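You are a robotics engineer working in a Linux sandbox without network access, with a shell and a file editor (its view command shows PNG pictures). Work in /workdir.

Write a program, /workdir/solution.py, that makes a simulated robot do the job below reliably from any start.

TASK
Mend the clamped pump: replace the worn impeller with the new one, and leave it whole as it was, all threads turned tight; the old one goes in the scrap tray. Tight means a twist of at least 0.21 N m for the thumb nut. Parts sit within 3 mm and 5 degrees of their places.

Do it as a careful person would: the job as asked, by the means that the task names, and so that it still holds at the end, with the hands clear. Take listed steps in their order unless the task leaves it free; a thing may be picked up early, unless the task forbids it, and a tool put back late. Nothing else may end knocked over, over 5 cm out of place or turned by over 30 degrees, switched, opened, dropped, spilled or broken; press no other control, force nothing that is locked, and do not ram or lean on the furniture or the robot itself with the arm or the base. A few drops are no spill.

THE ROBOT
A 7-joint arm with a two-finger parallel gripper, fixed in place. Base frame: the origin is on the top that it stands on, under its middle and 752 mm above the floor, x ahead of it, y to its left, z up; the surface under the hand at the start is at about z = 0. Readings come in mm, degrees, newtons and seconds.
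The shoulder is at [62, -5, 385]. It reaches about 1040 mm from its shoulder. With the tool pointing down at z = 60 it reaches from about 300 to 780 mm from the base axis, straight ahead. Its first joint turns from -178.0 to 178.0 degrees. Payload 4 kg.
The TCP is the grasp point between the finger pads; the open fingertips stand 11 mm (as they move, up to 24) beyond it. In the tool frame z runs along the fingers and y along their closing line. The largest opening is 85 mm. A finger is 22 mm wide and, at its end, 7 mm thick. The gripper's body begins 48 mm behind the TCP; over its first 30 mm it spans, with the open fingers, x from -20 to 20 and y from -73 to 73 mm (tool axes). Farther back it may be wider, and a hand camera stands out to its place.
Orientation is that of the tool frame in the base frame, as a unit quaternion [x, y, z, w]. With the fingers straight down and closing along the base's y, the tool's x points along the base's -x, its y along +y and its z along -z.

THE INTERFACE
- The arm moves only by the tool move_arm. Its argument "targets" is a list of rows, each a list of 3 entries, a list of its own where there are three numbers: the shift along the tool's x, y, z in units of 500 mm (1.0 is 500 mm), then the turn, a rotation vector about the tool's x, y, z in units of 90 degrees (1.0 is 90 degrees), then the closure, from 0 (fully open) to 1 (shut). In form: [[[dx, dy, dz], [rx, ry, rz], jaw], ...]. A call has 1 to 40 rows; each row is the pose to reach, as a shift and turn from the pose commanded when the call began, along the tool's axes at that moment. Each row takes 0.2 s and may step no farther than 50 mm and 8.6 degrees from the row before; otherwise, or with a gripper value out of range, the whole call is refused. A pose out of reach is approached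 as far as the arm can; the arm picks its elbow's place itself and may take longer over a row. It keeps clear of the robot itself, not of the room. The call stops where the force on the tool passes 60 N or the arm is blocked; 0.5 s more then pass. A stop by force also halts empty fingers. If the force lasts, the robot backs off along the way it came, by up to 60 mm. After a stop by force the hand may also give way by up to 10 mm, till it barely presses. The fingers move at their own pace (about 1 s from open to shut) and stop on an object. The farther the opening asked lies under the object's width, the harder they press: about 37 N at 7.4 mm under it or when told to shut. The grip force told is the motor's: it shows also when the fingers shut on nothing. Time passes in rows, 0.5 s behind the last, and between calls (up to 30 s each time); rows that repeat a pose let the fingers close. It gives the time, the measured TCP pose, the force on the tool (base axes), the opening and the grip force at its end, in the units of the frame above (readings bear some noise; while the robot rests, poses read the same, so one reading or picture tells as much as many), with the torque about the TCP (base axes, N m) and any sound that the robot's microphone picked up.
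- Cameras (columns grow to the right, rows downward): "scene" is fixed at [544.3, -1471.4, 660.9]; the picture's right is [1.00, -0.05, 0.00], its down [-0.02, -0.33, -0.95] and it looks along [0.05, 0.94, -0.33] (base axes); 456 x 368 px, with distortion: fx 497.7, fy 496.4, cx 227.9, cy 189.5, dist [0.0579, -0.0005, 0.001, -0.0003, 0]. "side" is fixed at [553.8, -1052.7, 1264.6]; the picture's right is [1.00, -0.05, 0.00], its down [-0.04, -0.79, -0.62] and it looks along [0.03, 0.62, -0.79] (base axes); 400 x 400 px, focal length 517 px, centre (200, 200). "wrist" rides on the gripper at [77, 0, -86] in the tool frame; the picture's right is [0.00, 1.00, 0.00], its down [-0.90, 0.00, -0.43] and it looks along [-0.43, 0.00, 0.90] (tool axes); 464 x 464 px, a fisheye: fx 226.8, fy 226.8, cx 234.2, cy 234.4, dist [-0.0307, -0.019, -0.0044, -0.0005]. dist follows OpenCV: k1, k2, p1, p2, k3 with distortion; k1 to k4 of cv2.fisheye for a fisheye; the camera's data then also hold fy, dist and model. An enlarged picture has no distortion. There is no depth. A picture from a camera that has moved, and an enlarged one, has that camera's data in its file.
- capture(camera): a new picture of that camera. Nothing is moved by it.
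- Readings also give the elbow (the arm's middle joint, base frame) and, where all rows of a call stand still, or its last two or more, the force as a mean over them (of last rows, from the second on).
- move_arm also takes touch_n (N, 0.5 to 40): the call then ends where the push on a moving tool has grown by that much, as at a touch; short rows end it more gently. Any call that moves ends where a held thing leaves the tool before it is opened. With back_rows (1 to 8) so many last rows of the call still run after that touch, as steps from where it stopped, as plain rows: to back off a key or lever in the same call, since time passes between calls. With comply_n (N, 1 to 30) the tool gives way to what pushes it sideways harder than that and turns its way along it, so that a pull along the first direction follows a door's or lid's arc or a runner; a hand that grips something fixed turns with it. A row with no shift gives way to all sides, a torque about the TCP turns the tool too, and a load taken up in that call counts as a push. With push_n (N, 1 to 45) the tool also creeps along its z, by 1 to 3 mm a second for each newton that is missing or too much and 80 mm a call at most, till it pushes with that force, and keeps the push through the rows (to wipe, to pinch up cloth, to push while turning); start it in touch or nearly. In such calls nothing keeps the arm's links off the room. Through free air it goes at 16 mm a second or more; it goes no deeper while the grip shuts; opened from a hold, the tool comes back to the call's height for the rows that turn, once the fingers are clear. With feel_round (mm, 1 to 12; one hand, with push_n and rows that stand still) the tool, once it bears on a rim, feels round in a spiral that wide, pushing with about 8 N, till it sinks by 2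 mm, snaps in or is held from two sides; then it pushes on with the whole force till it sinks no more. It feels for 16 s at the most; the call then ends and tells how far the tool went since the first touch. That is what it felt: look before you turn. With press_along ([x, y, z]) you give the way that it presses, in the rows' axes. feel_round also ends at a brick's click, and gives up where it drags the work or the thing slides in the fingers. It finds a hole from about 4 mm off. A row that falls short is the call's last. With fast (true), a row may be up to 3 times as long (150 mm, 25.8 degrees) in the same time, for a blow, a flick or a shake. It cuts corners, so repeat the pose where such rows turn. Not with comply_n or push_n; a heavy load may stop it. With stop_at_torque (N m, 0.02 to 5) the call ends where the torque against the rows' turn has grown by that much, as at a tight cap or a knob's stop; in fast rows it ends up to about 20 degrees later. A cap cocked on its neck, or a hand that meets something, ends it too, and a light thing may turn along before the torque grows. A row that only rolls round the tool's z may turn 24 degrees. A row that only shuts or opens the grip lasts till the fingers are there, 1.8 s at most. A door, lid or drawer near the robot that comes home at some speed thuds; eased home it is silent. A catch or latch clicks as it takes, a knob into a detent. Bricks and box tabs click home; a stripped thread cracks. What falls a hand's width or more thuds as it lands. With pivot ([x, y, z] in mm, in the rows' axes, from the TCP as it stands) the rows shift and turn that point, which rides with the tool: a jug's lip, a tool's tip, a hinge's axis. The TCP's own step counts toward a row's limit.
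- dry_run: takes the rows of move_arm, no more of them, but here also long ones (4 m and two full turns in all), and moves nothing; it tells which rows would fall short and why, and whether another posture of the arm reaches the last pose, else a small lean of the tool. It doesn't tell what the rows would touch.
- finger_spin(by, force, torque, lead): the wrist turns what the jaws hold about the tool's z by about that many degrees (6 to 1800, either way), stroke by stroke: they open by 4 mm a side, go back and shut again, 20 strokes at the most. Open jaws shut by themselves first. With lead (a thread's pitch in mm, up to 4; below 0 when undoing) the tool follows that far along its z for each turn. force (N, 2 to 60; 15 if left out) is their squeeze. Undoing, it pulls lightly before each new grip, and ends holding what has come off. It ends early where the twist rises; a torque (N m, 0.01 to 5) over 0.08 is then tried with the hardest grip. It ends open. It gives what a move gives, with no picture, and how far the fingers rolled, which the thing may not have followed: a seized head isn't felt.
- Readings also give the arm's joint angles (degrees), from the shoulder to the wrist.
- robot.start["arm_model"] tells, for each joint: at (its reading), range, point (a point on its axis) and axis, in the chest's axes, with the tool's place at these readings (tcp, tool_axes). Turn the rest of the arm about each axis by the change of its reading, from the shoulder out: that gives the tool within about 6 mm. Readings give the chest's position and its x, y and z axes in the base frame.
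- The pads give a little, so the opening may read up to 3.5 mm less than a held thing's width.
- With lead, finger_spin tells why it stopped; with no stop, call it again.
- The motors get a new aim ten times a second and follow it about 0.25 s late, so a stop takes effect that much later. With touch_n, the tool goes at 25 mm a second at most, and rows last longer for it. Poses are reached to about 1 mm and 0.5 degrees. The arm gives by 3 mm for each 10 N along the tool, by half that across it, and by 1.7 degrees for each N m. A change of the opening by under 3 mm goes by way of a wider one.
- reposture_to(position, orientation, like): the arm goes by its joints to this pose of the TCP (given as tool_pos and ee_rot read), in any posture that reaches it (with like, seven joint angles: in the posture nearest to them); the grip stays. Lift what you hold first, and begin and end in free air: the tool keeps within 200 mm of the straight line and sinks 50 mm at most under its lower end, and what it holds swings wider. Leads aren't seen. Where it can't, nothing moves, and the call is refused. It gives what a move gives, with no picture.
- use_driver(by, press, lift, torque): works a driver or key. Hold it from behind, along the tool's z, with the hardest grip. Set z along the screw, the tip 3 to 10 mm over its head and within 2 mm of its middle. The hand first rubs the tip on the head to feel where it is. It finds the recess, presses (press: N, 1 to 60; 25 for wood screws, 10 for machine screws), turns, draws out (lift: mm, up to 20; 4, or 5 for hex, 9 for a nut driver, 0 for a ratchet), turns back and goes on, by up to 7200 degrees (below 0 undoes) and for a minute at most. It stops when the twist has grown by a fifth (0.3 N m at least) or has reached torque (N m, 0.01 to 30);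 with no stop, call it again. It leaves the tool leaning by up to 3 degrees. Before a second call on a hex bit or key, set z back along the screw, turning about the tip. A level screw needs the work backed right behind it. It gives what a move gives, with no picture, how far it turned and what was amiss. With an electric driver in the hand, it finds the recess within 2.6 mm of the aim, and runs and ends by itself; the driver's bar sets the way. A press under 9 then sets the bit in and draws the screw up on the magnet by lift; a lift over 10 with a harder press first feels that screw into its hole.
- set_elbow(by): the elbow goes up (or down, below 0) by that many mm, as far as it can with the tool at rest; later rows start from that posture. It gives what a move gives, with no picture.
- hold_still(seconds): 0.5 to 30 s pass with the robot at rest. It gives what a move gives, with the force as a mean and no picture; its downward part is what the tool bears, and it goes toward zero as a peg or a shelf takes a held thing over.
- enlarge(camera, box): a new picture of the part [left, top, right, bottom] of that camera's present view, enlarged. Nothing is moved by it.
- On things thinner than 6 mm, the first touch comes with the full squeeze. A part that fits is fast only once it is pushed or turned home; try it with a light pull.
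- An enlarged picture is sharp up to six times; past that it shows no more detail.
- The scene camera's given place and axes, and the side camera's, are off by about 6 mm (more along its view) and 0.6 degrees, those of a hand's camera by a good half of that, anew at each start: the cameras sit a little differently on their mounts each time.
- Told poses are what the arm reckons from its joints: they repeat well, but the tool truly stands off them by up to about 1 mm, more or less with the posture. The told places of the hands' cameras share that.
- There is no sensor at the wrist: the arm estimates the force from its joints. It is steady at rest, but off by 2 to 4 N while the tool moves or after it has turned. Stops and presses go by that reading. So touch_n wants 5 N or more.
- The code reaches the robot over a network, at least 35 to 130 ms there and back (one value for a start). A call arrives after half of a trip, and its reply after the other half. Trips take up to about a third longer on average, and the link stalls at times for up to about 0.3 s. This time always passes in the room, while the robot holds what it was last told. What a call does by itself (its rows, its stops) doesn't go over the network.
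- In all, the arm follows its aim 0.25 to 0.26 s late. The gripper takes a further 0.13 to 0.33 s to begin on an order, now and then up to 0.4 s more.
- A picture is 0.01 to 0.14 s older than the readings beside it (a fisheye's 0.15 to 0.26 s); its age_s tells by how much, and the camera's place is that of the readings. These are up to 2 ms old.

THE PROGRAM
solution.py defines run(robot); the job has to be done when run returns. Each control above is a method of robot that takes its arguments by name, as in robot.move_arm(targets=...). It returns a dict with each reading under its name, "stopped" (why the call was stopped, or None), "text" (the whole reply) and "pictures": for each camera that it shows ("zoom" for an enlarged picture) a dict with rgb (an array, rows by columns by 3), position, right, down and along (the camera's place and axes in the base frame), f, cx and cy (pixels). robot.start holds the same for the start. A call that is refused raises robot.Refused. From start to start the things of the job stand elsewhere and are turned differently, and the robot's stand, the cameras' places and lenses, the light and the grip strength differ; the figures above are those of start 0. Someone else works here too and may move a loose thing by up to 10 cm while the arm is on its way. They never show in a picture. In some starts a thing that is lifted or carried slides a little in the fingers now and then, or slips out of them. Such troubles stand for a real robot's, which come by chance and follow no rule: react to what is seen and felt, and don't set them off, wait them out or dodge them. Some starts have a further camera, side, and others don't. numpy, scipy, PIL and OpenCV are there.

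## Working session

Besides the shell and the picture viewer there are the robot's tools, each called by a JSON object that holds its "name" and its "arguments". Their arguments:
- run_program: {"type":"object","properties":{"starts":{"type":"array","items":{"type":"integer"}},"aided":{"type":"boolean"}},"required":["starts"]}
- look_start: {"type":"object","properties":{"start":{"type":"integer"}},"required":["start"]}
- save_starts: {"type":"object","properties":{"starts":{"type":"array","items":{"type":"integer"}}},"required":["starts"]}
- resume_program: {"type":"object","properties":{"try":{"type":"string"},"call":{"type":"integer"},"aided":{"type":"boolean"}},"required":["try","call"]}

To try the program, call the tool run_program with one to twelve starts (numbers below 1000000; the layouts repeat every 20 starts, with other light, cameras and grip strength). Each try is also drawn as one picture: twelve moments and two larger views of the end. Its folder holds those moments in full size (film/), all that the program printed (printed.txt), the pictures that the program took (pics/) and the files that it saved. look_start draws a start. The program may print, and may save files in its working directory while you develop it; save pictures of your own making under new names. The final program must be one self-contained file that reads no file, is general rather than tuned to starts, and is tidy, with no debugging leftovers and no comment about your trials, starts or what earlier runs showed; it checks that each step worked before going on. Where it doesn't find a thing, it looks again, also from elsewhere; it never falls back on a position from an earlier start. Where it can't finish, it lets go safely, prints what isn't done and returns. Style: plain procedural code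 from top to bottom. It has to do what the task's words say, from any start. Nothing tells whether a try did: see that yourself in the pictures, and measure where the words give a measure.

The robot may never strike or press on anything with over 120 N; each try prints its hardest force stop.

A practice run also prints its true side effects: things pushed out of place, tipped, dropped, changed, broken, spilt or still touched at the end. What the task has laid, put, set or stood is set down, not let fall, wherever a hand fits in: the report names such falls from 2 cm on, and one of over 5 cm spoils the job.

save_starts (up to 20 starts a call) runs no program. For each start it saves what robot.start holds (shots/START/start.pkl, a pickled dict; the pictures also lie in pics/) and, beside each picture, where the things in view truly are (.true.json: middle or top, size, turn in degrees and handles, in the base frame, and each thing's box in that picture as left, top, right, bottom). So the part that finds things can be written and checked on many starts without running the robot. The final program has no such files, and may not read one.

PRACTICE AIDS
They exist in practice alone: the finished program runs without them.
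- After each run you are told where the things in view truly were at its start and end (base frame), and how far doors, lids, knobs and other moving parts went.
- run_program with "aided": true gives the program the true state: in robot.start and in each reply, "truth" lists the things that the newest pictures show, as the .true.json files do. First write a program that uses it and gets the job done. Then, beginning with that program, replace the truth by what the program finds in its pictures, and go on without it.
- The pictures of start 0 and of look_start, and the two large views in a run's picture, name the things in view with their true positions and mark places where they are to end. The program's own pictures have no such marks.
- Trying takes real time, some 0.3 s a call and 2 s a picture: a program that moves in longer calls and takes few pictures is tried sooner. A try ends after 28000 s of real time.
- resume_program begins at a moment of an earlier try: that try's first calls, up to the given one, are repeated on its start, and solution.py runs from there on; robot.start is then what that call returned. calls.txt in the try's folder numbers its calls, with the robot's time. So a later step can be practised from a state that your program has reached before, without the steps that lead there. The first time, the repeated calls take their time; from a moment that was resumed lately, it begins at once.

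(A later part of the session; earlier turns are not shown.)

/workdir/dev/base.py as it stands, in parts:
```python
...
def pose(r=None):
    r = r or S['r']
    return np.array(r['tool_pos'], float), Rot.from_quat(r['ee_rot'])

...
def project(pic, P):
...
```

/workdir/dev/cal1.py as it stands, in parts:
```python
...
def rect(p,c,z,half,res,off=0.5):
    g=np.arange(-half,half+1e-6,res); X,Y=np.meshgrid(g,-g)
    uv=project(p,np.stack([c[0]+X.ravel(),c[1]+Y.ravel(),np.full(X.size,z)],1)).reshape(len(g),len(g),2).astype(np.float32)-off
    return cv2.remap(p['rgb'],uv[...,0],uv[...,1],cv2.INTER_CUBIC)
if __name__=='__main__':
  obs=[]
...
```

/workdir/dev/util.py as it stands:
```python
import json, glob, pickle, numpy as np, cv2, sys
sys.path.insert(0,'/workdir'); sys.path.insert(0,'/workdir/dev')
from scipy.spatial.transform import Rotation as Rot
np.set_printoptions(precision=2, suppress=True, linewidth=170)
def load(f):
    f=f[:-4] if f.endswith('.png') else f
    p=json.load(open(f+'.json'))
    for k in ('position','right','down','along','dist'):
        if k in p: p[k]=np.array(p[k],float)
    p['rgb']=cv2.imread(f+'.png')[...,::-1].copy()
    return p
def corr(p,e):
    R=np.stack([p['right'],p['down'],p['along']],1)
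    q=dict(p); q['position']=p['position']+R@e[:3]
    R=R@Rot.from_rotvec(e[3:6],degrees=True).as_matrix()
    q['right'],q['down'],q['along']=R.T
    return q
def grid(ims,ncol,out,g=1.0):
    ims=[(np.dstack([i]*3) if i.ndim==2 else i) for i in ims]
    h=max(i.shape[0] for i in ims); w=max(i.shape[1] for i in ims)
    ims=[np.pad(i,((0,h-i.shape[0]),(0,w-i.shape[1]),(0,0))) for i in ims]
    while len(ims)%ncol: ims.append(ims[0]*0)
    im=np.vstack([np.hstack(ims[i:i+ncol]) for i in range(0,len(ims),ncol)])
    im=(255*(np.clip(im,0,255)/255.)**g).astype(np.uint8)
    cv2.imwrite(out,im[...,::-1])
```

```bash
cd /workdir/dev; cat > cal3.py <<'EOF'
from cal1 import *
def circle(r,z,n=72,c=(0,0)):
    a=np.arange(n)*2*np.pi/n; N=np.stack([np.cos(a),np.sin(a),0*a],1)
    return N*r+[*c,z],N
def marks(r0,r1,w,z):
    P=[];N=[]
    for k in range(12):
        a=np.radians(15+30*k); u=np.array([np.cos(a),np.sin(a),0]); v=np.array([-u[1],u[0],0])
        for r in (26,29,32,35):
            for s in (1,-1): P.append(u*r+v*s*w/2); N.append(v*s)
        for t in (-.5,.5):
            P+=[u*r0+v*t,u*r1+v*t]; N+=[-u,u]
    return np.array(P)+[0,0,z],np.array(N)
def edges(p,ch,P,N,w):
    t=np.arange(-w,w+1e-6,0.05)
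    uv=project(p,(P[:,None]+t[:,None]*N[:,None]).reshape(-1,3)).reshape(len(P),len(t),2)
    pr=ndi.map_coordinates(ch,[uv[...,1]-.5,uv[...,0]-.5],order=3,mode='nearest')
    g=-ndi.gaussian_filter1d(pr,4,axis=1,order=1,mode='nearest')
    i=g.argmax(1); s=g.max(1); ok=(i>1)&(i<len(t)-2)&(s>0.4*np.median(s))
    T=np.cross([0,0,1],N); d=project(p,P+T*.1)-project(p,P); d/=np.linalg.norm(d,axis=1)[:,None]
    m=uv[np.arange(len(P)),i]; ok&=(m.min(1)>2)&(m.max(1)<461)
    return m,np.stack([-d[:,1],d[:,0]],1),ok
R6='/workdir/runs/006_start1/pics/%03d_zoom'
if __name__=='__main__':
  pics=pics+[load('/workdir/runs/003_start1/pics/022_zoom')]
  views=[(p,'m') for p in pics]+[(load(R6%i),'r') for i in (119,121,124,126,129,131,136,142,158,164,169,176)]
  x=np.array([4.362,-0.899,-0.599,-0.481,-0.65,-0.372,484.043,-181.268,-45,24,37,3,33.5,1.0,172.2])
  def model(x,k):
    if k=='m': P,N=marks(*x[9:12],204.2)
    else:
        a,b=circle(x[12]+x[13]/2,x[14]),circle(x[12]-x[13]/2,x[14]); P=np.vstack([a[0],b[0]]);N=np.vstack([a[1],-b[1]])
    R=Rot.from_euler('z',x[8],degrees=True)
    return R.apply(P)+[x[6],x[7],0],R.apply(N)
  for w in (3,1.5,1):
    obs=[]
    for p,k in views:
        f=p['rgb'].astype(float); ch=f.mean(2) if k=='m' else f[...,0]-f[...,1]
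        obs.append(edges(corr(p,x[:6]),ch,*model(x,k),w))
    def res(x,sep=False):
        o=[(((project(corr(p,x[:6]),model(x,k)[0])-m)*n).sum(1)*150/p['f'])[ok] for (p,k),(m,n,ok) in zip(views,obs)]
        return o if sep else np.concatenate(o)
    x=least_squares(res,x,loss='soft_l1',f_scale=0.3).x
  print(np.round(x,3).tolist()); print([(len(o),round(float(np.median(abs(o))),2)) for o in res(x,True)])
  np.save('/tmp/e1.npy',x)
EOF
python3 cal3.py
```

```text
[3.874, -0.13, -1.445, -0.272, -0.486, -0.436, 483.876, -181.573, -44.807, 23.864, 37.113, 2.907, 33.928, 1.25, 171.945]
[(144, 0.17), (140, 0.21), (138, 0.17), (144, 0.12), (100, 0.14), (85, 0.05), (143, 0.13), (144, 0.05), (144, 0.12), (143, 0.11), (142, 0.13), (131, 0.13), (144, 0.1), (95, 0.11), (144, 0.12), (144, 0.33), (144, 0.14), (42, 0.21)]
```

```bash
cd /workdir/dev; cat > geo.py <<'EOF'
from cal3 import *
x=np.load('/tmp/e1.npy'); c=x[6:8]
def L(f): return corr(load(f),x[:6])
def show(p,c,z,half,n=480,step=5):
    im=rect(p,np.array(c),z,half,2*half/n)[:n,:n].copy()
    for r in np.arange(step,half,step):
        for a in range(0,360,15): cv2.circle(im,(int(round(n/2+r*n/2/half*np.cos(np.radians(a)))),int(round(n/2+r*n/2/half*np.sin(np.radians(a))))),1,(0,0,255),-1)
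    return im
u=np.array([np.cos(np.radians(x[8])),np.sin(np.radians(x[8]))])
ims=[show(L(R6%136),c,196,16),show(L(R6%136),c,175,36),show(L(R6%176),c,190,16),
 show(L('/workdir/runs/003_start1/pics/022_zoom'),c+54.2*u,220,18),show(L('/workdir/runs/004_start1/pics/063_zoom'),[430,-350],16,18),show(L(R6%114),[340,-130.3],32,60,step=10),
 show(L(R6%121),c,196,16),show(L(R6%171),c,190,16),show(L('/workdir/runs/004_start1/pics/055_zoom'),c+54.2*u,204,18)]
grid(ims,3,'/tmp/a.png',0.8)
EOF
python3 geo.py
```

```text
(no output)
```

View /tmp/a.png

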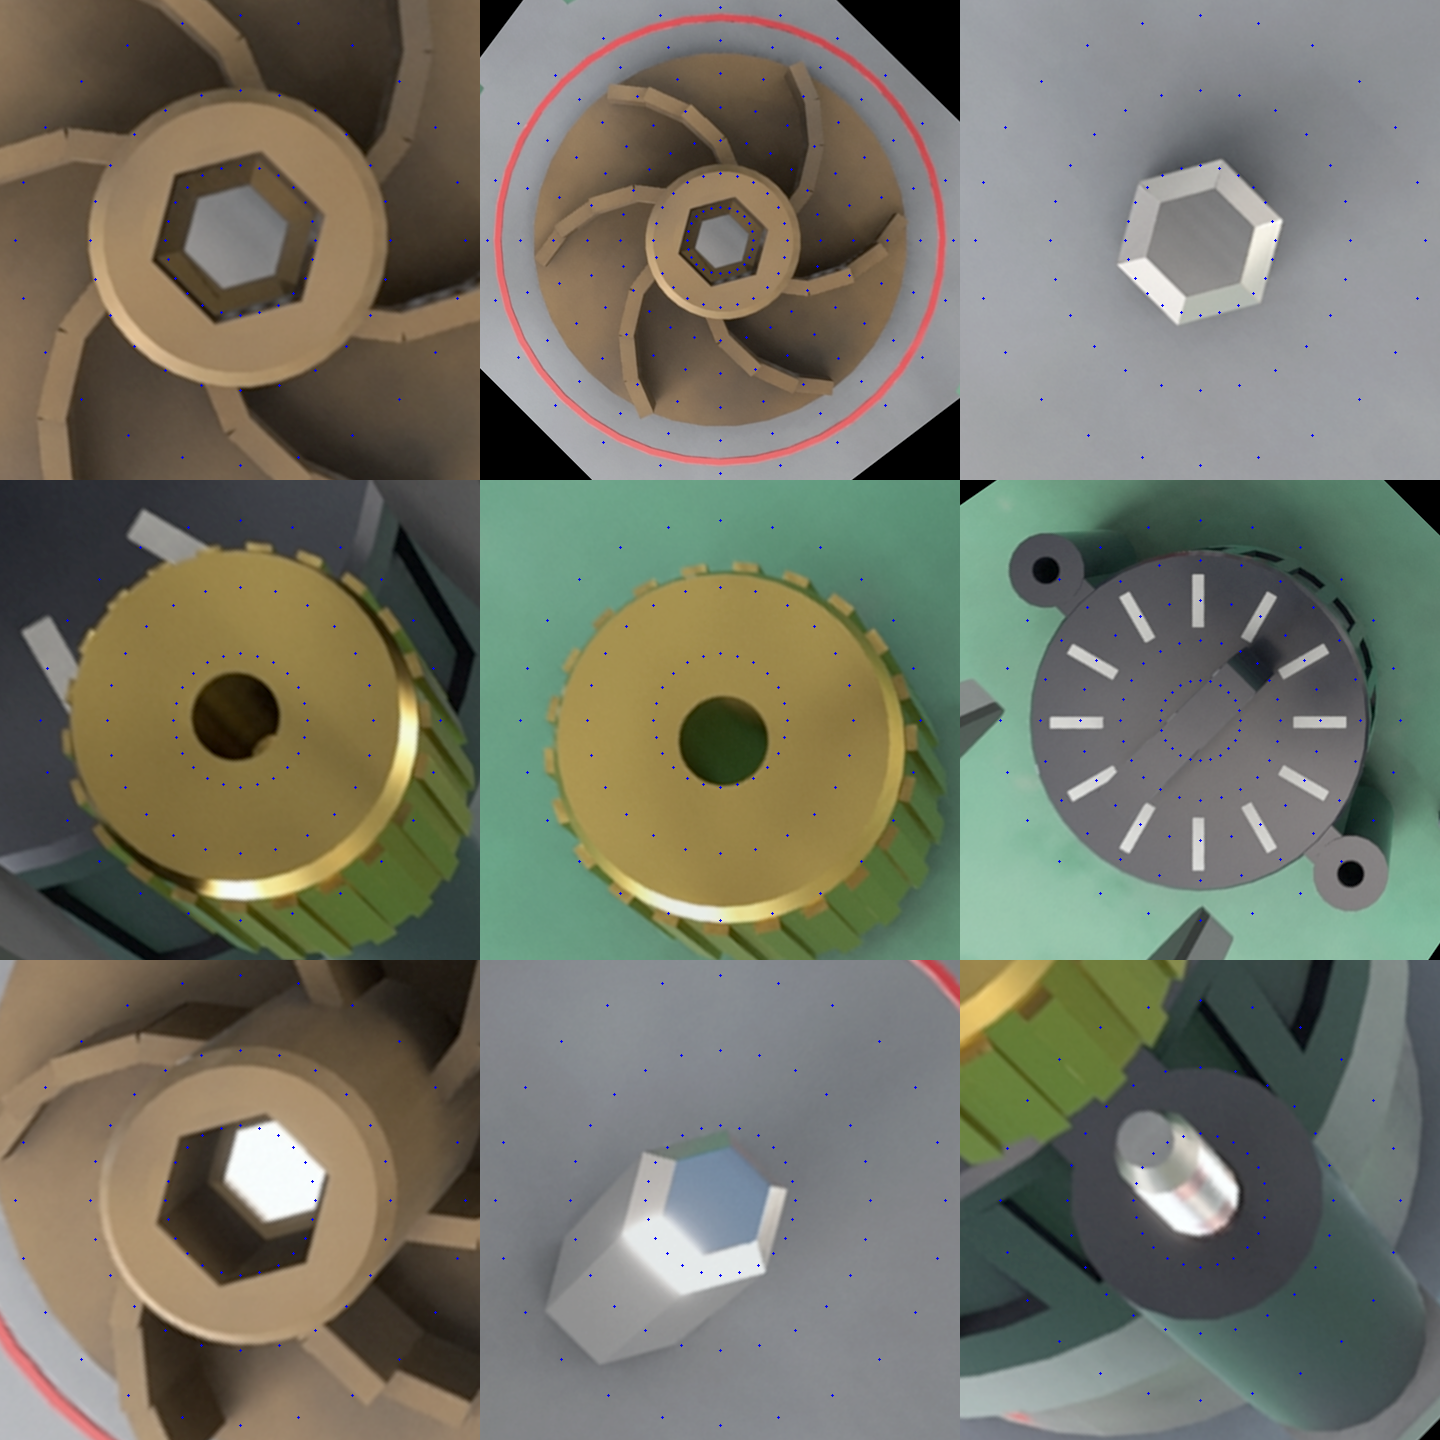

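```bash
mkdir -p /workdir/src; cd /workdir/src; cat > 1_head.py <<'EOF'
"""Replace the worn impeller of the clamped pump.

Lengths are in mm, angles in degrees. A pose is a pair (position, rotation) in the base frame.
A part's origin is the middle of its underside. The hand's heading is the direction of its
camera side, and its twist is that heading counted from the arm's own direction.
"""
import cv2
import numpy as np
from scipy import ndimage
from scipy.optimize import least_squares
from scipy.spatial.transform import Rotation

UP = np.array([0.0, 0.0, 1.0])

# The robot.
SHOULDER = np.array([60.0, 0.0, 385.0])
UPPER_ARM, FOREARM, HAND = 421.0, 314.0, 310.0
REACH = 718.0
FINGERTIP = 24.0
CAMERA_OUT = 77.0
MAX_TWIST = 125.0

# The pump: heights over the bench, and the distance of each stud from the shaft.
DECK_Z, SHAFT_TOP_Z, COVER_TOP_Z, THREAD_Z, STUD_TOP_Z = 172.0, 192.0, 204.0, 210.3, 215.0
STUD_OUT = 54.0
PITCH = 1.0
TIGHT_TORQUE = 0.35

# The parts: outer radius, height, width between the pads, and the TCP's height over the foot.
RADIUS = {"nut": 14.0, "impeller": 28.0, "cover": 64.0}
HEIGHT = {"nut": 16.0, "impeller": 24.0, "cover": 47.0}
GRIP_WIDTH = {"nut": 27.7, "impeller": 19.6, "cover": 10.0}
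GRIP_Z = {"nut": 27.0, "impeller": 38.5, "cover": 58.0}
KIND = {"first nut": "nut", "second nut": "nut", "cover": "cover",
        "worn impeller": "impeller", "new impeller": "impeller"}

# The map of the bench: cell size, half width, and the height of the tallest things on it.
CELL, MAP_HALF, TALLEST = 10.0, 1100.0, 290.0

LIGHT, WARMTH = 0, 1

state = {}


# ---------------------------------------------------------------- geometry

def wrap(angle, period=360.0):
    return (angle + period / 2) % period - period / 2


def direction(angle):
    a = np.radians(angle)
    return np.stack([np.cos(a), np.sin(a), 0 * a], -1)


def bearing(vector):
    return np.degrees(np.arctan2(vector[1], vector[0]))


def level_distance(a, b):
    return np.linalg.norm((np.asarray(a) - b)[..., :2], axis=-1)


def at_height(point, z):
    return np.array([point[0], point[1], z], float)


def turn(vector):
    return Rotation.from_rotvec(np.asarray(vector, float), degrees=True)


def facing(heading, lean=0.0):
    """The hand pointing down; a positive lean swings the fingers toward the camera side."""
    return turn(heading * UP) * turn([180, 0, 0]) * turn([0, lean, 0])


def tilt_of(axis):
    """The rotation vector that takes the vertical to this axis."""
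    cross = np.cross(UP, axis)
    size = np.linalg.norm(cross)
    return cross / max(size, 1e-9) * np.degrees(np.arctan2(size, axis[2]))


def tilt_and_yaw(rotation, up=UP):
    tilt = tilt_of(rotation.apply(up))
    return tilt, bearing((turn(-tilt) * rotation).apply([1, 0, 0]))


def compose(a, b):
    return a[0] + a[1].apply(b[0]), a[1] * b[1]


def invert(pose):
    return -pose[1].inv().apply(pose[0]), pose[1].inv()


EOF
cat > 2_vision.py <<'EOF'
# ---------------------------------------------------------------- cameras

def project(picture, points):
    """Pixel indices of points; those that the camera can't see land far outside."""
    offset = np.asarray(points, float) - picture["position"]
    x, y, z = offset @ picture["right"], offset @ picture["down"], offset @ picture["along"]
    across = np.hypot(x, y) + 1e-9
    angle = np.arctan2(across, z)
    k = picture.get("dist")
    if picture.get("model") == "fisheye":
        a2 = np.minimum(angle, 1.2) ** 2
        radius = angle * (1 + a2 * (k[0] + a2 * (k[1] + a2 * (k[2] + a2 * k[3]))))
    else:
        radius = np.tan(np.minimum(angle, 1.2))
        if k is not None:
            r2 = np.minimum(radius, 1.0) ** 2
            radius = radius * (1 + r2 * (k[0] + r2 * k[1]))
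    radius = np.where(angle < 1.2, radius, 50.0)
    u = picture["cx"] + picture["f"] * radius * x / across
    v = picture["cy"] + picture.get("fy", picture["f"]) * radius * y / across
    return np.stack([u, v], -1) - 0.5


def remounted(picture, error):
    """The picture with its camera shifted and turned by a mounting error in its own axes."""
    axes = np.stack([picture["right"], picture["down"], picture["along"]], 1)
    right, down, along = (axes @ turn(error[3:6]).as_matrix()).T
    return dict(picture, position=picture["position"] + axes @ error[:3],
                right=right, down=down, along=along)


def sample(picture, image, points):
    """The values of an image of this camera at a two-dimensional array of points."""
    pixels = project(picture, points).astype(np.float32)
    return cv2.remap(image.astype(np.float32), pixels[..., 0], pixels[..., 1], cv2.INTER_LINEAR)


def level_grid(centre, half, step):
    ticks = np.arange(-half, half + step / 2, step)
    x, y = np.meshgrid(ticks, ticks, indexing="ij")
    return np.stack([x, y, 0 * x], -1) + centre


def disc(radius):
    size = 2 * int(round(radius)) + 1
    return cv2.getStructuringElement(cv2.MORPH_ELLIPSE, (size, size))


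def colours(picture):
    """Masks of the green mat, brass, the red tray, white paper and dark things."""
    hsv = cv2.cvtColor(cv2.GaussianBlur(picture["rgb"], (0, 0), 0.7), cv2.COLOR_RGB2HSV)
    hue, saturation, value = hsv[..., 0] * 2.0, hsv[..., 1] / 255.0, hsv[..., 2] / 1.0
    green = (hue > 105) & (hue < 180) & (saturation > 0.15) & (value > 30)
    usual = np.median(value[green]) if green.any() else 110.0
    return {"mat": green & (value > 0.45 * usual),
            "brass": (hue > 18) & (hue < 80) & (saturation > 0.3) & (value > 0.2 * usual),
            "red": ((hue < 14) | (hue > 335)) & (saturation > 0.35) & (value > 0.25 * usual),
            "paper": (saturation < 0.25) & (value > 1.15 * usual) & ~green,
            "dark": (value < 0.9 * usual) & ~(green & (value > 0.45 * usual))}


def channels(picture):
    """Log brightness and red-over-blue warmth; neither one's edges depend on the exposure."""
    rgb = picture["rgb"].astype(np.float32) + 15.0
    return [np.log(rgb.mean(2)), np.log(rgb[..., 0] / rgb[..., 2])]


# ---------------------------------------------------------------- outlines of the parts
# An outline has one row for each edge point: its place (3), its outward normal (3), its channel,
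# its sign (1: falls outward, -1: rises, 0: either), and how far the edge lies below the point
# where the wall under it faces the camera.

def edge_rows(points, normals, channel, sign, wall=0.0):
    return np.column_stack([points, normals, np.tile([channel, sign, wall], (len(points), 1))])


def circle_edge(radius, z, count, channel, sign, wall=0.0, x=0.0):
    normals = direction(np.arange(count) * 360.0 / count)
    return edge_rows(normals * radius + [x, 0, z], normals, channel, sign, wall)


def straight_edge(normal_angle, distance, spots, z, channel, sign):
    normal, along = direction(normal_angle), direction(normal_angle + 90.0)
    points = [normal * distance + along * spot + z * UP for spot in spots]
    return edge_rows(points, [normal] * len(spots), channel, sign)


def cover_outline():
    rows = [circle_edge(3.35, 32, 24, LIGHT, -1, x=x) for x in (-STUD_OUT, STUD_OUT)]
    spots = np.array([26.0, 29.0, 32.0, 35.0])
    for angle in np.arange(15.0, 360.0, 30.0):
        rows += [straight_edge(angle - 90, 1.45, spots, 32.2, LIGHT, 1),
                 straight_edge(angle + 90, 1.45, -spots, 32.2, LIGHT, 1),
                 straight_edge(angle, 37.1, [-0.4, 0.4], 32.2, LIGHT, 1),
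                 straight_edge(angle, 23.9, [-0.4, 0.4], 32.2, LIGHT, -1)]
    return np.vstack(rows)


def impeller_outline():
    rows = [circle_edge(28, 3, 60, WARMTH, 0, wall=3), circle_edge(9, 24, 24, LIGHT, 0)]
    for angle in np.arange(30.0, 360.0, 60.0):
        rows.append(straight_edge(angle, 5.15, np.linspace(-2.2, 2.2, 9), 24, LIGHT, -1))
    return np.vstack(rows)


OUTLINE = {
    "cover": cover_outline(),
    "impeller": impeller_outline(),
    "nut": np.vstack([circle_edge(3.3, 16, 36, LIGHT, -1), circle_edge(12.4, 16, 48, LIGHT, 0),
                      circle_edge(13.7, 14.8, 47, WARMTH, 1, wall=9)]),
    "seal": np.vstack([circle_edge(34.55, 0, 60, WARMTH, 1), circle_edge(33.35, 0, 60, WARMTH, -1)]),
}


# ---------------------------------------------------------------- fitting outlines to pictures

def behind_fingers(picture, points):
    position, rotation = picture["tool"]
    rays = points + np.linspace(0, 0.7, 36)[:, None, None] * (picture["position"] - points)
    x, y, z = np.moveaxis((rays - position) @ rotation.as_matrix(), -1, 0)
    beside = abs(y) - picture["gap"] / 2
    pads = (abs(x) < 12.5) & (beside > -1.2) & (beside < 16) & (z < FINGERTIP + 1)
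    links = (abs(x) < 20) & (beside > 0) & (beside < 14 - z) & (z < -10)
    return (pads | links | ((abs(x) < 38) & (abs(y) < 75) & (z < -48))).any(0)


def visible_edges(picture, outline, pose):
    """The rows of the outline that this camera sees when the part is at the pose."""
    rows = outline.copy()
    eye = pose[1].inv().apply(picture["position"] - pose[0])
    rows[:, 2] -= rows[:, 8] * (((eye - rows[:, :3]) * rows[:, 3:6]).sum(1) > 0)
    points = pose[0] + pose[1].apply(rows[:, :3])
    pixels = project(picture, points)
    inside = ((pixels > 4) & (pixels < np.array(picture["rgb"].shape[1::-1]) - 5)).all(1)
    return rows[inside & ~behind_fingers(picture, points)]


def edge_pixels(picture, rows, pose):
    """Where the edge points fall in the picture, and their outward normals there."""
    points = pose[0] + pose[1].apply(rows[:, :3])
    pixels = project(picture, points)
    along = project(picture, points + 0.1 * pose[1].apply(np.cross(UP, rows[:, 3:6]))) - pixels
    along /= np.linalg.norm(along, axis=1)[:, None] + 1e-12
    return pixels, np.column_stack([-along[:, 1], along[:, 0]])


def pixels_per_mm(picture, point):
    return picture["f"] / np.linalg.norm(point - picture["position"])


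def search(picture, outline, pose, reach, yaws=(0.0,)):
    """Slide the outline level by up to reach, at each yaw, to where edges agree with it best."""
    middle = pose[0] + pose[1].apply(outline[:, :3].mean(0))
    shrink = min(1.0, 2.2 / pixels_per_mm(picture, middle))
    span = int(reach * pixels_per_mm(picture, middle) * shrink) + 1
    fields = []
    for image in channels(picture):
        image = cv2.resize(image, None, fx=shrink, fy=shrink, interpolation=cv2.INTER_AREA)
        slope = np.stack(np.gradient(cv2.GaussianBlur(image, (0, 0), 0.9))[::-1], -1)
        slope /= np.linalg.norm(slope, axis=2, keepdims=True) + 0.03
        fields.append(np.pad(slope, ((span, span + 1), (span, span + 1), (0, 0))))
    best = (-1.0, np.zeros(2), pose[1])
    for yaw in yaws:
        rotation = pose[1] * turn(yaw * UP)
        rows = visible_edges(picture, outline, (pose[0], rotation))
        if len(rows) < 20:
            continue
        pixels, normals = edge_pixels(picture, rows, (pose[0], rotation))
        corners = np.rint((pixels + 0.5) * shrink - 0.5).astype(int)
        score = np.zeros((2 * span + 1, 2 * span + 1), np.float32)
        for (u, v), normal, row in zip(corners, normals.astype(np.float32), rows):
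            window = fields[int(row[6])][v:v + 2 * span + 1, u:u + 2 * span + 1]
            agreement = window[..., 0] * normal[0] + window[..., 1] * normal[1]
            score += -float(row[7]) * agreement if row[7] else abs(agreement)
        _, top, _, spot = cv2.minMaxLoc(score / len(rows))
        if top > best[0]:
            best = (top, (np.array(spot) - span) / shrink, rotation)
    goal, moved = project(picture, middle) + best[1], middle.copy()
    for _ in range(3):
        here = project(picture, moved)
        slopes = (project(picture, moved + np.eye(3)[:2]) - here).T
        moved[:2] += np.linalg.lstsq(slopes, goal - here, rcond=None)[0]
    return pose[0] + moved - middle, best[2]


def find_edges(picture, outline, pose, width):
    """Edges within width of the outline: their rows, pixels, normals, and the share found."""
    rows = visible_edges(picture, outline, pose)
    if len(rows) < 20:
        return rows[:0], np.zeros((0, 2)), np.zeros((0, 2)), 0.0
    pixels, normals = edge_pixels(picture, rows, pose)
    span = max(2.0, width * pixels_per_mm(picture, pose[0]))
    steps = np.arange(-np.ceil(span) - 3, np.ceil(span) + 3.1, 0.25)
    lines = (pixels[:, None] + steps[:, None] * normals[:, None]).astype(np.float32)
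    light, warmth = [cv2.remap(cv2.GaussianBlur(image, (0, 0), 0.8), lines[..., 0], lines[..., 1],
                               cv2.INTER_CUBIC, borderMode=cv2.BORDER_REPLICATE)
                     for image in channels(picture)]
    profiles = np.where(rows[:, 6:7] == LIGHT, light, warmth)
    fall = -4 * ndimage.gaussian_filter1d(profiles, 3, axis=1, order=1, mode="nearest")
    fall = np.where(rows[:, 7:8] == 0, abs(fall), fall * rows[:, 7:8])
    peaks = (fall == ndimage.maximum_filter1d(fall, 3, axis=1)) & (abs(steps) <= span)
    merit = peaks * (fall > 0.012) * np.sqrt(abs(fall)) * np.exp(-(steps / span) ** 2)
    found = merit.max(1) > 0
    hits = lines[np.arange(len(rows)), merit.argmax(1)]
    return rows[found], hits[found], normals[found], found.mean()


def edge_errors(picture, edges, pose):
    rows, hits, normals, _ = edges
    pixels = project(picture, pose[0] + rows[:, :3] @ pose[1].as_matrix().T)
    return ((pixels - hits) * normals).sum(1) / pixels_per_mm(picture, pose[0])


def softened(errors, scale):
    """Residuals whose squares grow only slowly for stray edges."""
    return np.sign(errors) * np.sqrt(np.log1p((errors / scale) ** 2))


def refine(picture, outline, pose, doubt, widths=(1.5, 0.8, 0.5)):
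    """Fit a pose to the picture; doubt tells how far its x, y, z and turns about them may be off.

    Returns the pose and the share of the outline that lies on edges.
    """
    top = outline[:, 2].max() * UP
    scale = max(0.15, 0.4 / pixels_per_mm(picture, pose[0]))

    def changed(change):
        rotation = turn(change[3:] * doubt[3:]) * pose[1]
        return pose[0] + change[:3] * doubt[:3] + pose[1].apply(top) - rotation.apply(top), rotation

    def residuals(change, edges, width):
        errors = edge_errors(picture, edges, changed(change))
        return np.append(softened(errors, max(scale, width / 3)), change)

    change = np.zeros(6)
    for width in widths:
        edges = find_edges(picture, outline, changed(change), width)
        if len(edges[0]) < 15:
            return pose, 0.0
        change = least_squares(residuals, change, args=(edges, width), max_nfev=15).x
    errors = edge_errors(picture, edges, changed(change))
    return changed(change), edges[3] * np.mean(abs(errors) < 1.7 * scale)


EOF
cd ../dev; cat >> util.py <<'EOF'
def src(*names):
    g={}
    exec(''.join(open(f).read() for f in sorted(glob.glob('/workdir/src/[0-9]*.py')) if not names or f.split('/')[-1][0] in names),g)
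    return g
def addtool(p,gap):
    Rc=np.stack([p['right'],p['down'],p['along']],1)
    a=np.radians(25.44); M=np.array([[0,1,0],[-np.cos(a),0,-np.sin(a)],[-np.sin(a),0,np.cos(a)]]).T
    R=Rot.from_matrix(Rc@M.T); p['tool']=(p['position']-R.apply([77.3,0,-85.5]),R); p['gap']=gap
    return p
def overlay(g,p,kind,pose,txt=''):
    im=(255*(p['rgb']/255.)**.75).astype(np.uint8)
    rows=g['visible_edges'](p,g['OUTLINE'][kind],pose)
    if len(rows):
      for u,v in g['edge_pixels'](p,rows,pose)[0]: cv2.circle(im,(int(round(u*8)),int(round(v*8))),7,(255,0,255),-1,cv2.LINE_AA,3)
    cv2.putText(im,txt,(3,14),0,0.5,(255,255,0),1)
    return im
EOF
cat > t1.py <<'EOF'
from util import *
import time
g=src('1','2'); globals().update(g)
e=np.load('/tmp/e1.npy'); c=np.array([483.9,-181.6,0])
def L(r,i,gap): return remounted(addtool(load('/workdir/runs/%s_start1/pics/%03d_zoom'%(r,i)),gap),e)
ims=[]
rng=np.random.default_rng(0)
for r,i,gap,kind,pos,yaw in [('003',37,27.6,'nut',None,0),('004',55,27.6,'nut',None,0),('006',86,27.6,'nut',None,0),('004',63,42,'nut',[430,-350,0],0),('003',22,43,'nut',[522.2,-219.6,204],0),
   ('006',106,10,'cover',None,-45),('006',114,43,'cover',[340,-130,0],-45),('006',121,60,'impeller',c+172*UP,-45),('006',136,60,'impeller',c+172*UP,-45),('006',142,19.5,'impeller',c+172*UP,-45),('006',146,19.5,'impeller',None,-45),('006',154,43,'impeller',[283,71,4],-45)]:
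    p=L(r,i,gap)
    pos=p['tool'][0]-GRIP_Z[kind]*UP if pos is None else np.array(pos,float)
    t=time.time()
    s=search(p,OUTLINE[kind],(pos+[3,-3,0],turn(0*UP)),10,{'nut':[0],'cover':np.arange(-90,90,3),'impeller':np.arange(-60,0,6)}[kind])
    t1=time.time()
    a,q=refine(p,OUTLINE[kind],s,np.array([3,3,.01,.01,.01,5]))
    b,q2=refine(p,OUTLINE[kind],s,np.array([3,3,3,5,5,5]))
    print(i,kind,'fix',a[0]-pos,round(tilt_and_yaw(a[1])[1],1),round(q,2),'free',b[0]-pos,tilt_and_yaw(b[1])[0][:2],round(tilt_and_yaw(b[1])[1],1),round(q2,2),round(t1-t,2),round(time.time()-t1,2))
    ims.append(overlay(g,p,kind,b,str(i)))
grid(ims,4,'/tmp/a.png')
EOF
python3 t1.py
```

```text
37 nut fix [0.94 0.04 0.  ] 0.0 0.72 free [-0.88  0.01  1.89] [-0.74  1.22] 0.2 0.86 0.02 0.2
55 nut fix [-0.67  0.43  0.  ] 0.0 0.78 free [ 0.56 -0.75  1.84] [-0.55 -0.96] -0.1 0.88 0.01 0.08
86 nut fix [0.26 0.08 0.  ] 0.0 0.82 free [-0.07  0.61  0.93] [ 0.33 -0.67] 0.0 0.86 0.02 0.09
63 nut fix [ 0.24 -1.53  0.  ] 0.0 0.73 free [ 0.91 -2.46  1.56] [-1.12 -0.43] -0.1 0.74 0.01 0.09
22 nut fix [-0.24  0.14  0.  ] 0.0 0.73 free [ 0.22 -0.5   0.75] [-0.74 -0.3 ] 0.0 0.79 0.02 0.21
106 cover fix [ 0.54  0.32 -0.  ] -44.6 0.69 free [ 0.35  0.33 -0.85] [ 0.45 -0.34] -44.8 0.85 0.12 0.1
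114 cover fix [-0.5  -0.74 -0.  ] -44.9 0.93 free [-0.85 -0.96 -0.72] [-0.03  0.2 ] -44.9 0.99 0.2 0.09
121 impeller fix [ 0.08  0.02 -0.  ] -47.4 0.8 free [-0.52 -0.51 -1.43] [-0.15  0.15] -44.7 0.9 0.02 0.09
136 impeller fix [-0.15  0.2  -0.  ] -44.8 0.95 free [-0.06  0.14 -0.32] [-0.19 -0.25] -44.9 0.98 0.05 0.09
142 impeller fix [ 0.04  0.02 -0.  ] -46.5 0.74 free [-0.35  0.59 -1.05] [ 0.09 -0.2 ] -46.1 0.79 0.09 0.17
146 impeller fix [ 0.74 -1.07 -0.  ] -42.0 0.71 free [-0.16  0.29 -2.34] [ 0.17 -0.62] -44.7 0.92 0.03 0.1
154 impeller fix [ 0.18 -1.45 -0.  ] -49.4 0.8 free [-0.76 -0.37 -3.03] [ 0.18 -0.  ] -44.1 0.86 0.03 0.12
```

View /tmp/a.png

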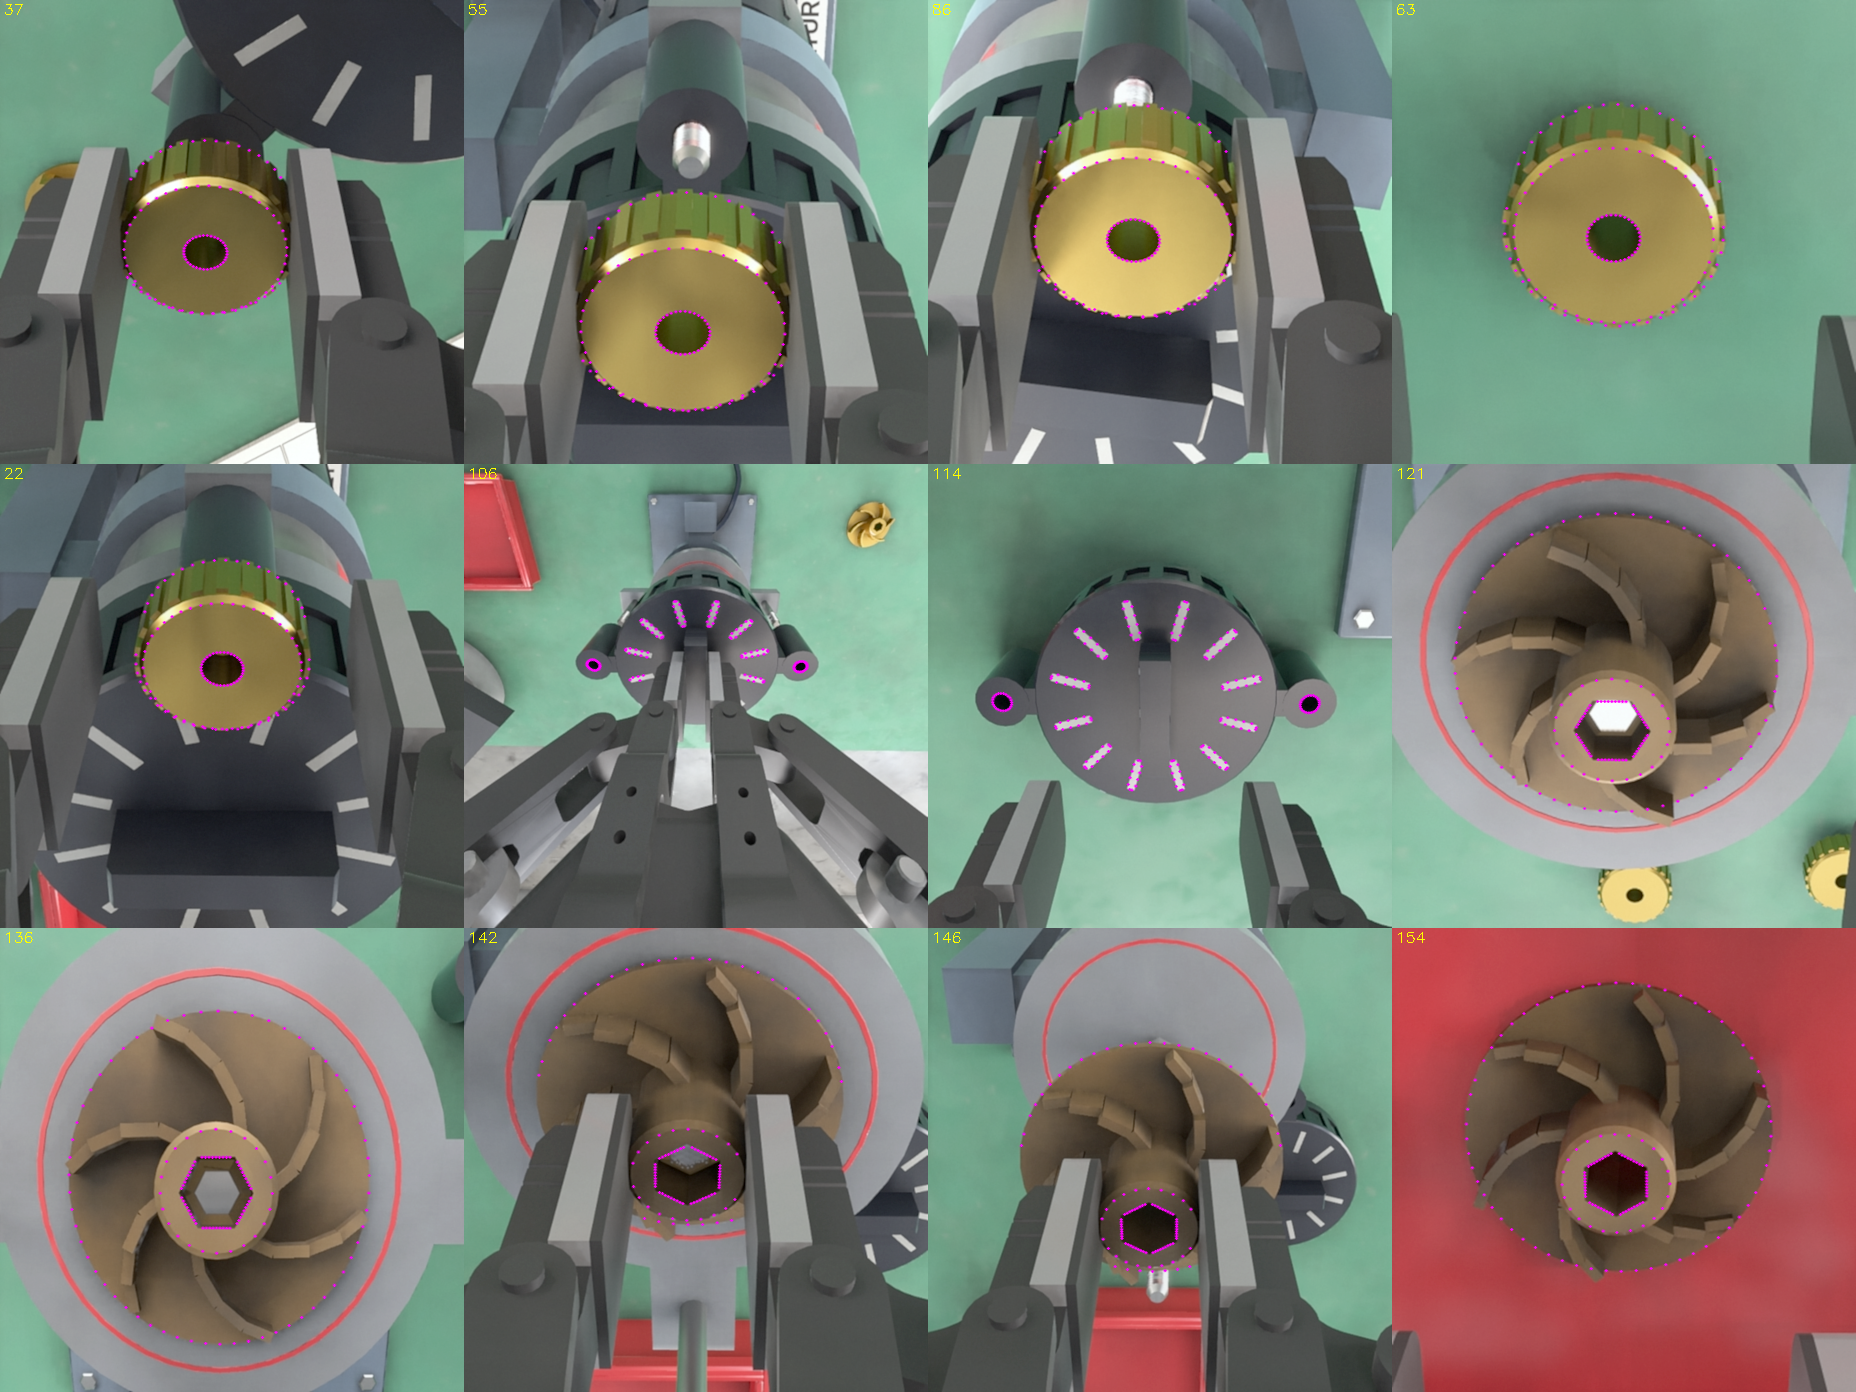

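```bash
cd /workdir/src; python3 - <<'EOF'
s=open('2_vision.py').read()
s=s.replace('''    """Log brightness and red-over-blue warmth; neither one's edges depend on the exposure."""
    rgb = picture["rgb"].astype(np.float32) + 15.0
    return [np.log(rgb.mean(2)), np.log(rgb[..., 0] / rgb[..., 2])]''','''    """The picture's light and its warmth, which is red less blue."""
    rgb = picture["rgb"].astype(np.float32) + 15.0
    return [rgb.mean(2), rgb[..., 0] - rgb[..., 2]]''')
s=s.replace('''    fields = []
    for image in channels(picture):
        image = cv2.resize(image, None, fx=shrink, fy=shrink, interpolation=cv2.INTER_AREA)
        slope = np.stack(np.gradient(cv2.GaussianBlur(image, (0, 0), 0.9))[::-1], -1)
        slope /= np.linalg.norm(slope, axis=2, keepdims=True) + 0.03
''','''    images = [cv2.resize(image, None, fx=shrink, fy=shrink, interpolation=cv2.INTER_AREA)
              for image in channels(picture)]
    fields = []
    for image in images:
        slope = np.stack(np.gradient(cv2.GaussianBlur(image, (0, 0), 0.9))[::-1], -1)
        slope /= (np.linalg.norm(slope, axis=2) + 0.03 * images[LIGHT])[..., None]
''')
s=s.replace('''light, warmth)
    fall''','''light, warmth) / light.mean(1, keepdims=True)
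    fall''')
s=s.replace('circle_edge(12.4,','circle_edge(12.5,')
open('2_vision.py','w').write(s)
EOF
cat > 3_scene.py <<'EOF'
# ---------------------------------------------------------------- finding things in wide views

def disc_mean(image, radius):
    kernel = disc(radius).astype(np.float32)
    return cv2.filter2D(image, -1, kernel / kernel.sum())


def pump_candidates(picture):
    """Poses of the cover, best first: two brass nuts a stud spacing apart with a dark lid between."""
    masks = colours(picture)
    grid = level_grid(at_height(picture["position"], COVER_TOP_Z + 13), 520, 2.0)
    brass = sample(picture, masks["brass"], grid)
    likeness = disc_mean(brass, 6) - 0.6 * disc_mean(brass, 14)
    likeness = cv2.GaussianBlur(likeness, (0, 0), 1.5)
    peaks = (likeness == ndimage.maximum_filter(likeness, 11)) & (likeness > 0.3)
    nuts, merits = grid[peaks], likeness[peaks]
    found = []
    for i, j in zip(*np.triu_indices(len(nuts), 1)):
        misfit = abs(level_distance(nuts[i], nuts[j]) - 2 * STUD_OUT)
        if misfit < 16:
            middle = at_height((nuts[i] + nuts[j]) / 2, COVER_TOP_Z)
            other = masks["mat"] | masks["paper"] | masks["brass"]
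            lid = 1 - sample(picture, other, level_grid(middle, 26, 2.0)).mean()
            pose = at_height(middle, DECK_Z), turn(bearing(nuts[i] - nuts[j]) * UP)
            if lid > 0.4:
                found.append((merits[i] + merits[j] + 2 * lid - misfit / 20, pose))
    return [pose for _, pose in sorted(found, key=lambda item: -item[0])[:3]]


def pump_heights(points):
    """How high the pump with its stand rises at these points of the bench."""
    x, y, _ = np.moveaxis((points - state["pump"][0]) @ state["pump"][1].as_matrix(), -1, 0)
    body = (np.hypot(x, y) < 48) | ((abs(x) < 68) & (abs(y) < 15))
    return np.where(body, COVER_TOP_Z + HEIGHT["nut"], 0.0)


def behind_pump(picture, points):
    eye = picture["position"]
    hidden = np.zeros(points.shape[:-1], bool)
    for z in np.arange(30.0, min(225.0, eye[2]), 10.0):
        passing = points + (eye - points) * ((z - points[..., 2:]) / (eye[2] - points[..., 2:]))
        if z > DECK_Z - 15:
            hidden |= pump_heights(passing) > 0
        else:
            hidden |= level_distance(passing, state["pump"][0]) < 45
    return hidden


def patches(picture, kind):
    """Places on the bench where a patch has the colour and about the size of this kind of thing."""
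    colour, z, core, least, most = {"nut": ("brass", 10, 4, 220, 1300),
                                    "impeller": ("brass", 8, 8, 1300, 4500),
                                    "cover": ("dark", 25, 22, 3000, 13000),
                                    "tray": ("red", 28, 25, 15000, 32000)}[kind]
    masks = colours(picture)
    if kind == "cover":
        masks["dark"] = ~(masks["mat"] | masks["red"] | masks["brass"])
    grid = level_grid(at_height(picture["position"], z), min(1.6 * picture["position"][2], 700), 2.0)
    mask = (sample(picture, masks[colour], grid) > 0.5) & ~behind_pump(picture, grid)
    mask = ndimage.binary_fill_holes(mask) if kind == "tray" else mask
    mask = cv2.morphologyEx(mask.astype(np.uint8), cv2.MORPH_CLOSE, disc(2))
    labels, count = ndimage.label(cv2.morphologyEx(mask, cv2.MORPH_OPEN, disc(core / 2)))
    ground = sample(picture, masks["mat"] | masks["red"], grid)
    found = []
    for label in range(1, count + 1):
        patch = labels == label
        if least < 4 * patch.sum() < most:
            around = cv2.dilate(patch.astype(np.uint8), disc(8)).astype(bool) & ~patch
            place = at_height(grid[patch].mean(0), 0)
            if ground[around].mean() > 0.25 and level_distance(place, SHOULDER) < 950:
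                found.append((place, grid[patch][:, :2]))
    return found


# ---------------------------------------------------------------- the map of free space

def carve(picture):
    """Mark as empty all space through which this camera sees the mat."""
    mat = colours(picture)["mat"].astype(np.uint8)
    mat = cv2.morphologyEx(mat, cv2.MORPH_OPEN, disc(4))
    if picture.get("model") != "fisheye":
        mat = cv2.erode(mat, disc(5))
    for layer, z in zip(state["filled"], state["layers"]):
        layer &= sample(picture, mat, state["cells"] + z * UP) < 0.9


def height_map(ignore=()):
    """How high anything may stand on each cell, leaving out the named loose things."""
    filled, cells = state["filled"], state["cells"]
    heights = filled[0] * (filled * (state["layers"][:, None, None] + 10)).max(0)
    for place in state["cleared"]:
        heights[level_distance(cells, place[0]) < place[1]] = 0
    for name, place in state["places"].items():
        radius, height = (RADIUS[KIND[name]], HEIGHT[KIND[name]]) if name in KIND else (105, 35)
        if name not in ignore:
            under = level_distance(cells, place) < radius + CELL / 2
            heights[under] = np.maximum(heights[under], place[2] + height)
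    return np.maximum(heights, pump_heights(cells)) if "pump" in state else heights


EOF
cd ../dev; cat > t2.py <<'EOF'
from util import *
import time
g=src('1','2','3'); globals().update(g)
ims=[];st=[]
for s in range(20):
    d=pickle.load(open(f'/workdir/shots/{s}/start.pkl','rb')); T={}
    for f in glob.glob(f'/workdir/shots/{s}/pics/*true.json'):
        for t in json.load(open(f))['things']: T[t['name']]=t
    p=d['pictures']['wrist']; t=time.time()
    c=np.array(T['strainer cover']['centre'])
    pc=pump_candidates(p)
    state['pump']=(at_height(c,172),turn(T['strainer cover']['yaw']*UP))
    tr=T['scrap tray']; tr=np.array(tr.get('top',tr.get('centre')))
    print(s,'pump',[round(level_distance(a[0],c)) for a in pc],'imp',[round(level_distance(a[0],np.array(T['new impeller']['centre']))) for a in patches(p,'impeller')],
      'tray',[(round(level_distance(a[0],tr)),4*len(a[1])) for a in patches(p,'tray')],'nut',[a[0] for a in patches(p,'nut')],'cover',[a[0] for a in patches(p,'cover')],round(time.time()-t,1))
    m=colours(p); im=p['rgb']//3
    im[m['mat']]=(0,120,0); im[m['brass']]=(255,200,0); im[m['red']]=(255,0,0); im[m['paper']]=(220,220,220)
    ims.append(cv2.resize(im,(320,320),interpolation=cv2.INTER_AREA))
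    if s in (3,5,10,11,6):
        G=level_grid(np.array([0,0,100.]),319,2.)
        st.append(np.dstack([sample(p,p['rgb'][...,k],G) for k in range(3)]).astype(np.uint8))
        st[-1][10::50,:,2]=255; st[-1][:,10::50,2]=255
grid(ims+st,5,'/tmp/a.png')
EOF
python3 t2.py
```

```text
0 pump [5, 22] imp [] tray [(7, 24260)] nut [array([ 682.73, -401.66,    0.  ])] cover [array([461.53, 392.76,   0.  ]), array([535.06, 321.84,   0.  ]), array([ 592.21, -146.46,    0.  ])] 2.3
1 pump [3, 35] imp [10] tray [(2, 24144)] nut [] cover [array([347.02, 415.68,   0.  ]), array([ 489.39, -110.88,    0.  ])] 2.4
2 pump [4, 104] imp [5] tray [(17, 20120)] nut [] cover [array([919.15,  78.28,   0.  ])] 2.1
3 pump [] imp [4] tray [(9, 24852)] nut [] cover [array([ 541.49, -566.52,    0.  ])] 1.8
4 pump [3] imp [] tray [(4, 24100)] nut [] cover [array([ 595.77, -147.43,    0.  ])] 1.8
5 pump [4] imp [] tray [(7, 25028)] nut [] cover [] 2.5
6 pump [2] imp [1] tray [(2, 25448)] nut [] cover [array([442.13, 348.31,   0.  ]), array([516.51, 253.41,   0.  ])] 2.3
7 pump [1, 25, 357] imp [9] tray [(6, 24556)] nut [] cover [array([ 57.91, 618.93,   0.  ])] 2.3
8 pump [5] imp [5] tray [(2, 25240)] nut [] cover [array([184.22, 590.37,   0.  ])] 1.6
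9 pump [3] imp [] tray [(4, 22872)] nut [] cover [array([-43.45, 542.96,   0.  ]), array([ 55.48, 550.25,   0.  ]), array([423.75, 266.81,   0.  ])] 1.5
10 pump [6] imp [7] tray [(9, 26400)] nut [] cover [] 1.5
11 pump [5] imp [8] tray [] nut [] cover [array([  60.43, -516.7 ,    0.  ]), array([  69.09, -916.18,    0.  ])] 1.5
12 pump [] imp [] tray [(3, 24716)] nut [] cover [array([107.62, 510.63,   0.  ]), array([231.78, 496.53,   0.  ])] 1.5
13 pump [6] imp [9] tray [(5, 23688)] nut [] cover [array([ 11.68, 595.9 ,   0.  ]), array([111.24, 604.5 ,   0.  ]), array([473.95, 317.61,   0.  ])] 1.5
14 pump [5] imp [5] tray [(3, 25452)] nut [] cover [array([241.45, 499.54,   0.  ])] 1.5
15 pump [] imp [6] tray [(2, 23864)] nut [] cover [array([452.38, 380.44,   0.  ]), array([ 589.24, -145.22,    0.  ])] 1.5
16 pump [7] imp [] tray [(8, 24516)] nut [] cover [array([-48.87, 594.57,   0.  ]), array([ 49.99, 601.07,   0.  ]), array([418.1 , 312.12,   0.  ])] 1.5
17 pump [10] imp [9] tray [(6, 25220)] nut [] cover [array([287.4 , 587.55,   0.  ])] 1.5
18 pump [6, 95] imp [8] tray [(3, 24040)] nut [] cover [array([420.99, 311.87,   0.  ])] 1.5
19 pump [6] imp [8] tray [(4, 24536)] nut [] cover [array([396.57, 456.67,   0.  ]), array([475.52, 386.77,   0.  ]), array([548.22, 290.01,   0.  ])] 1.5
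```

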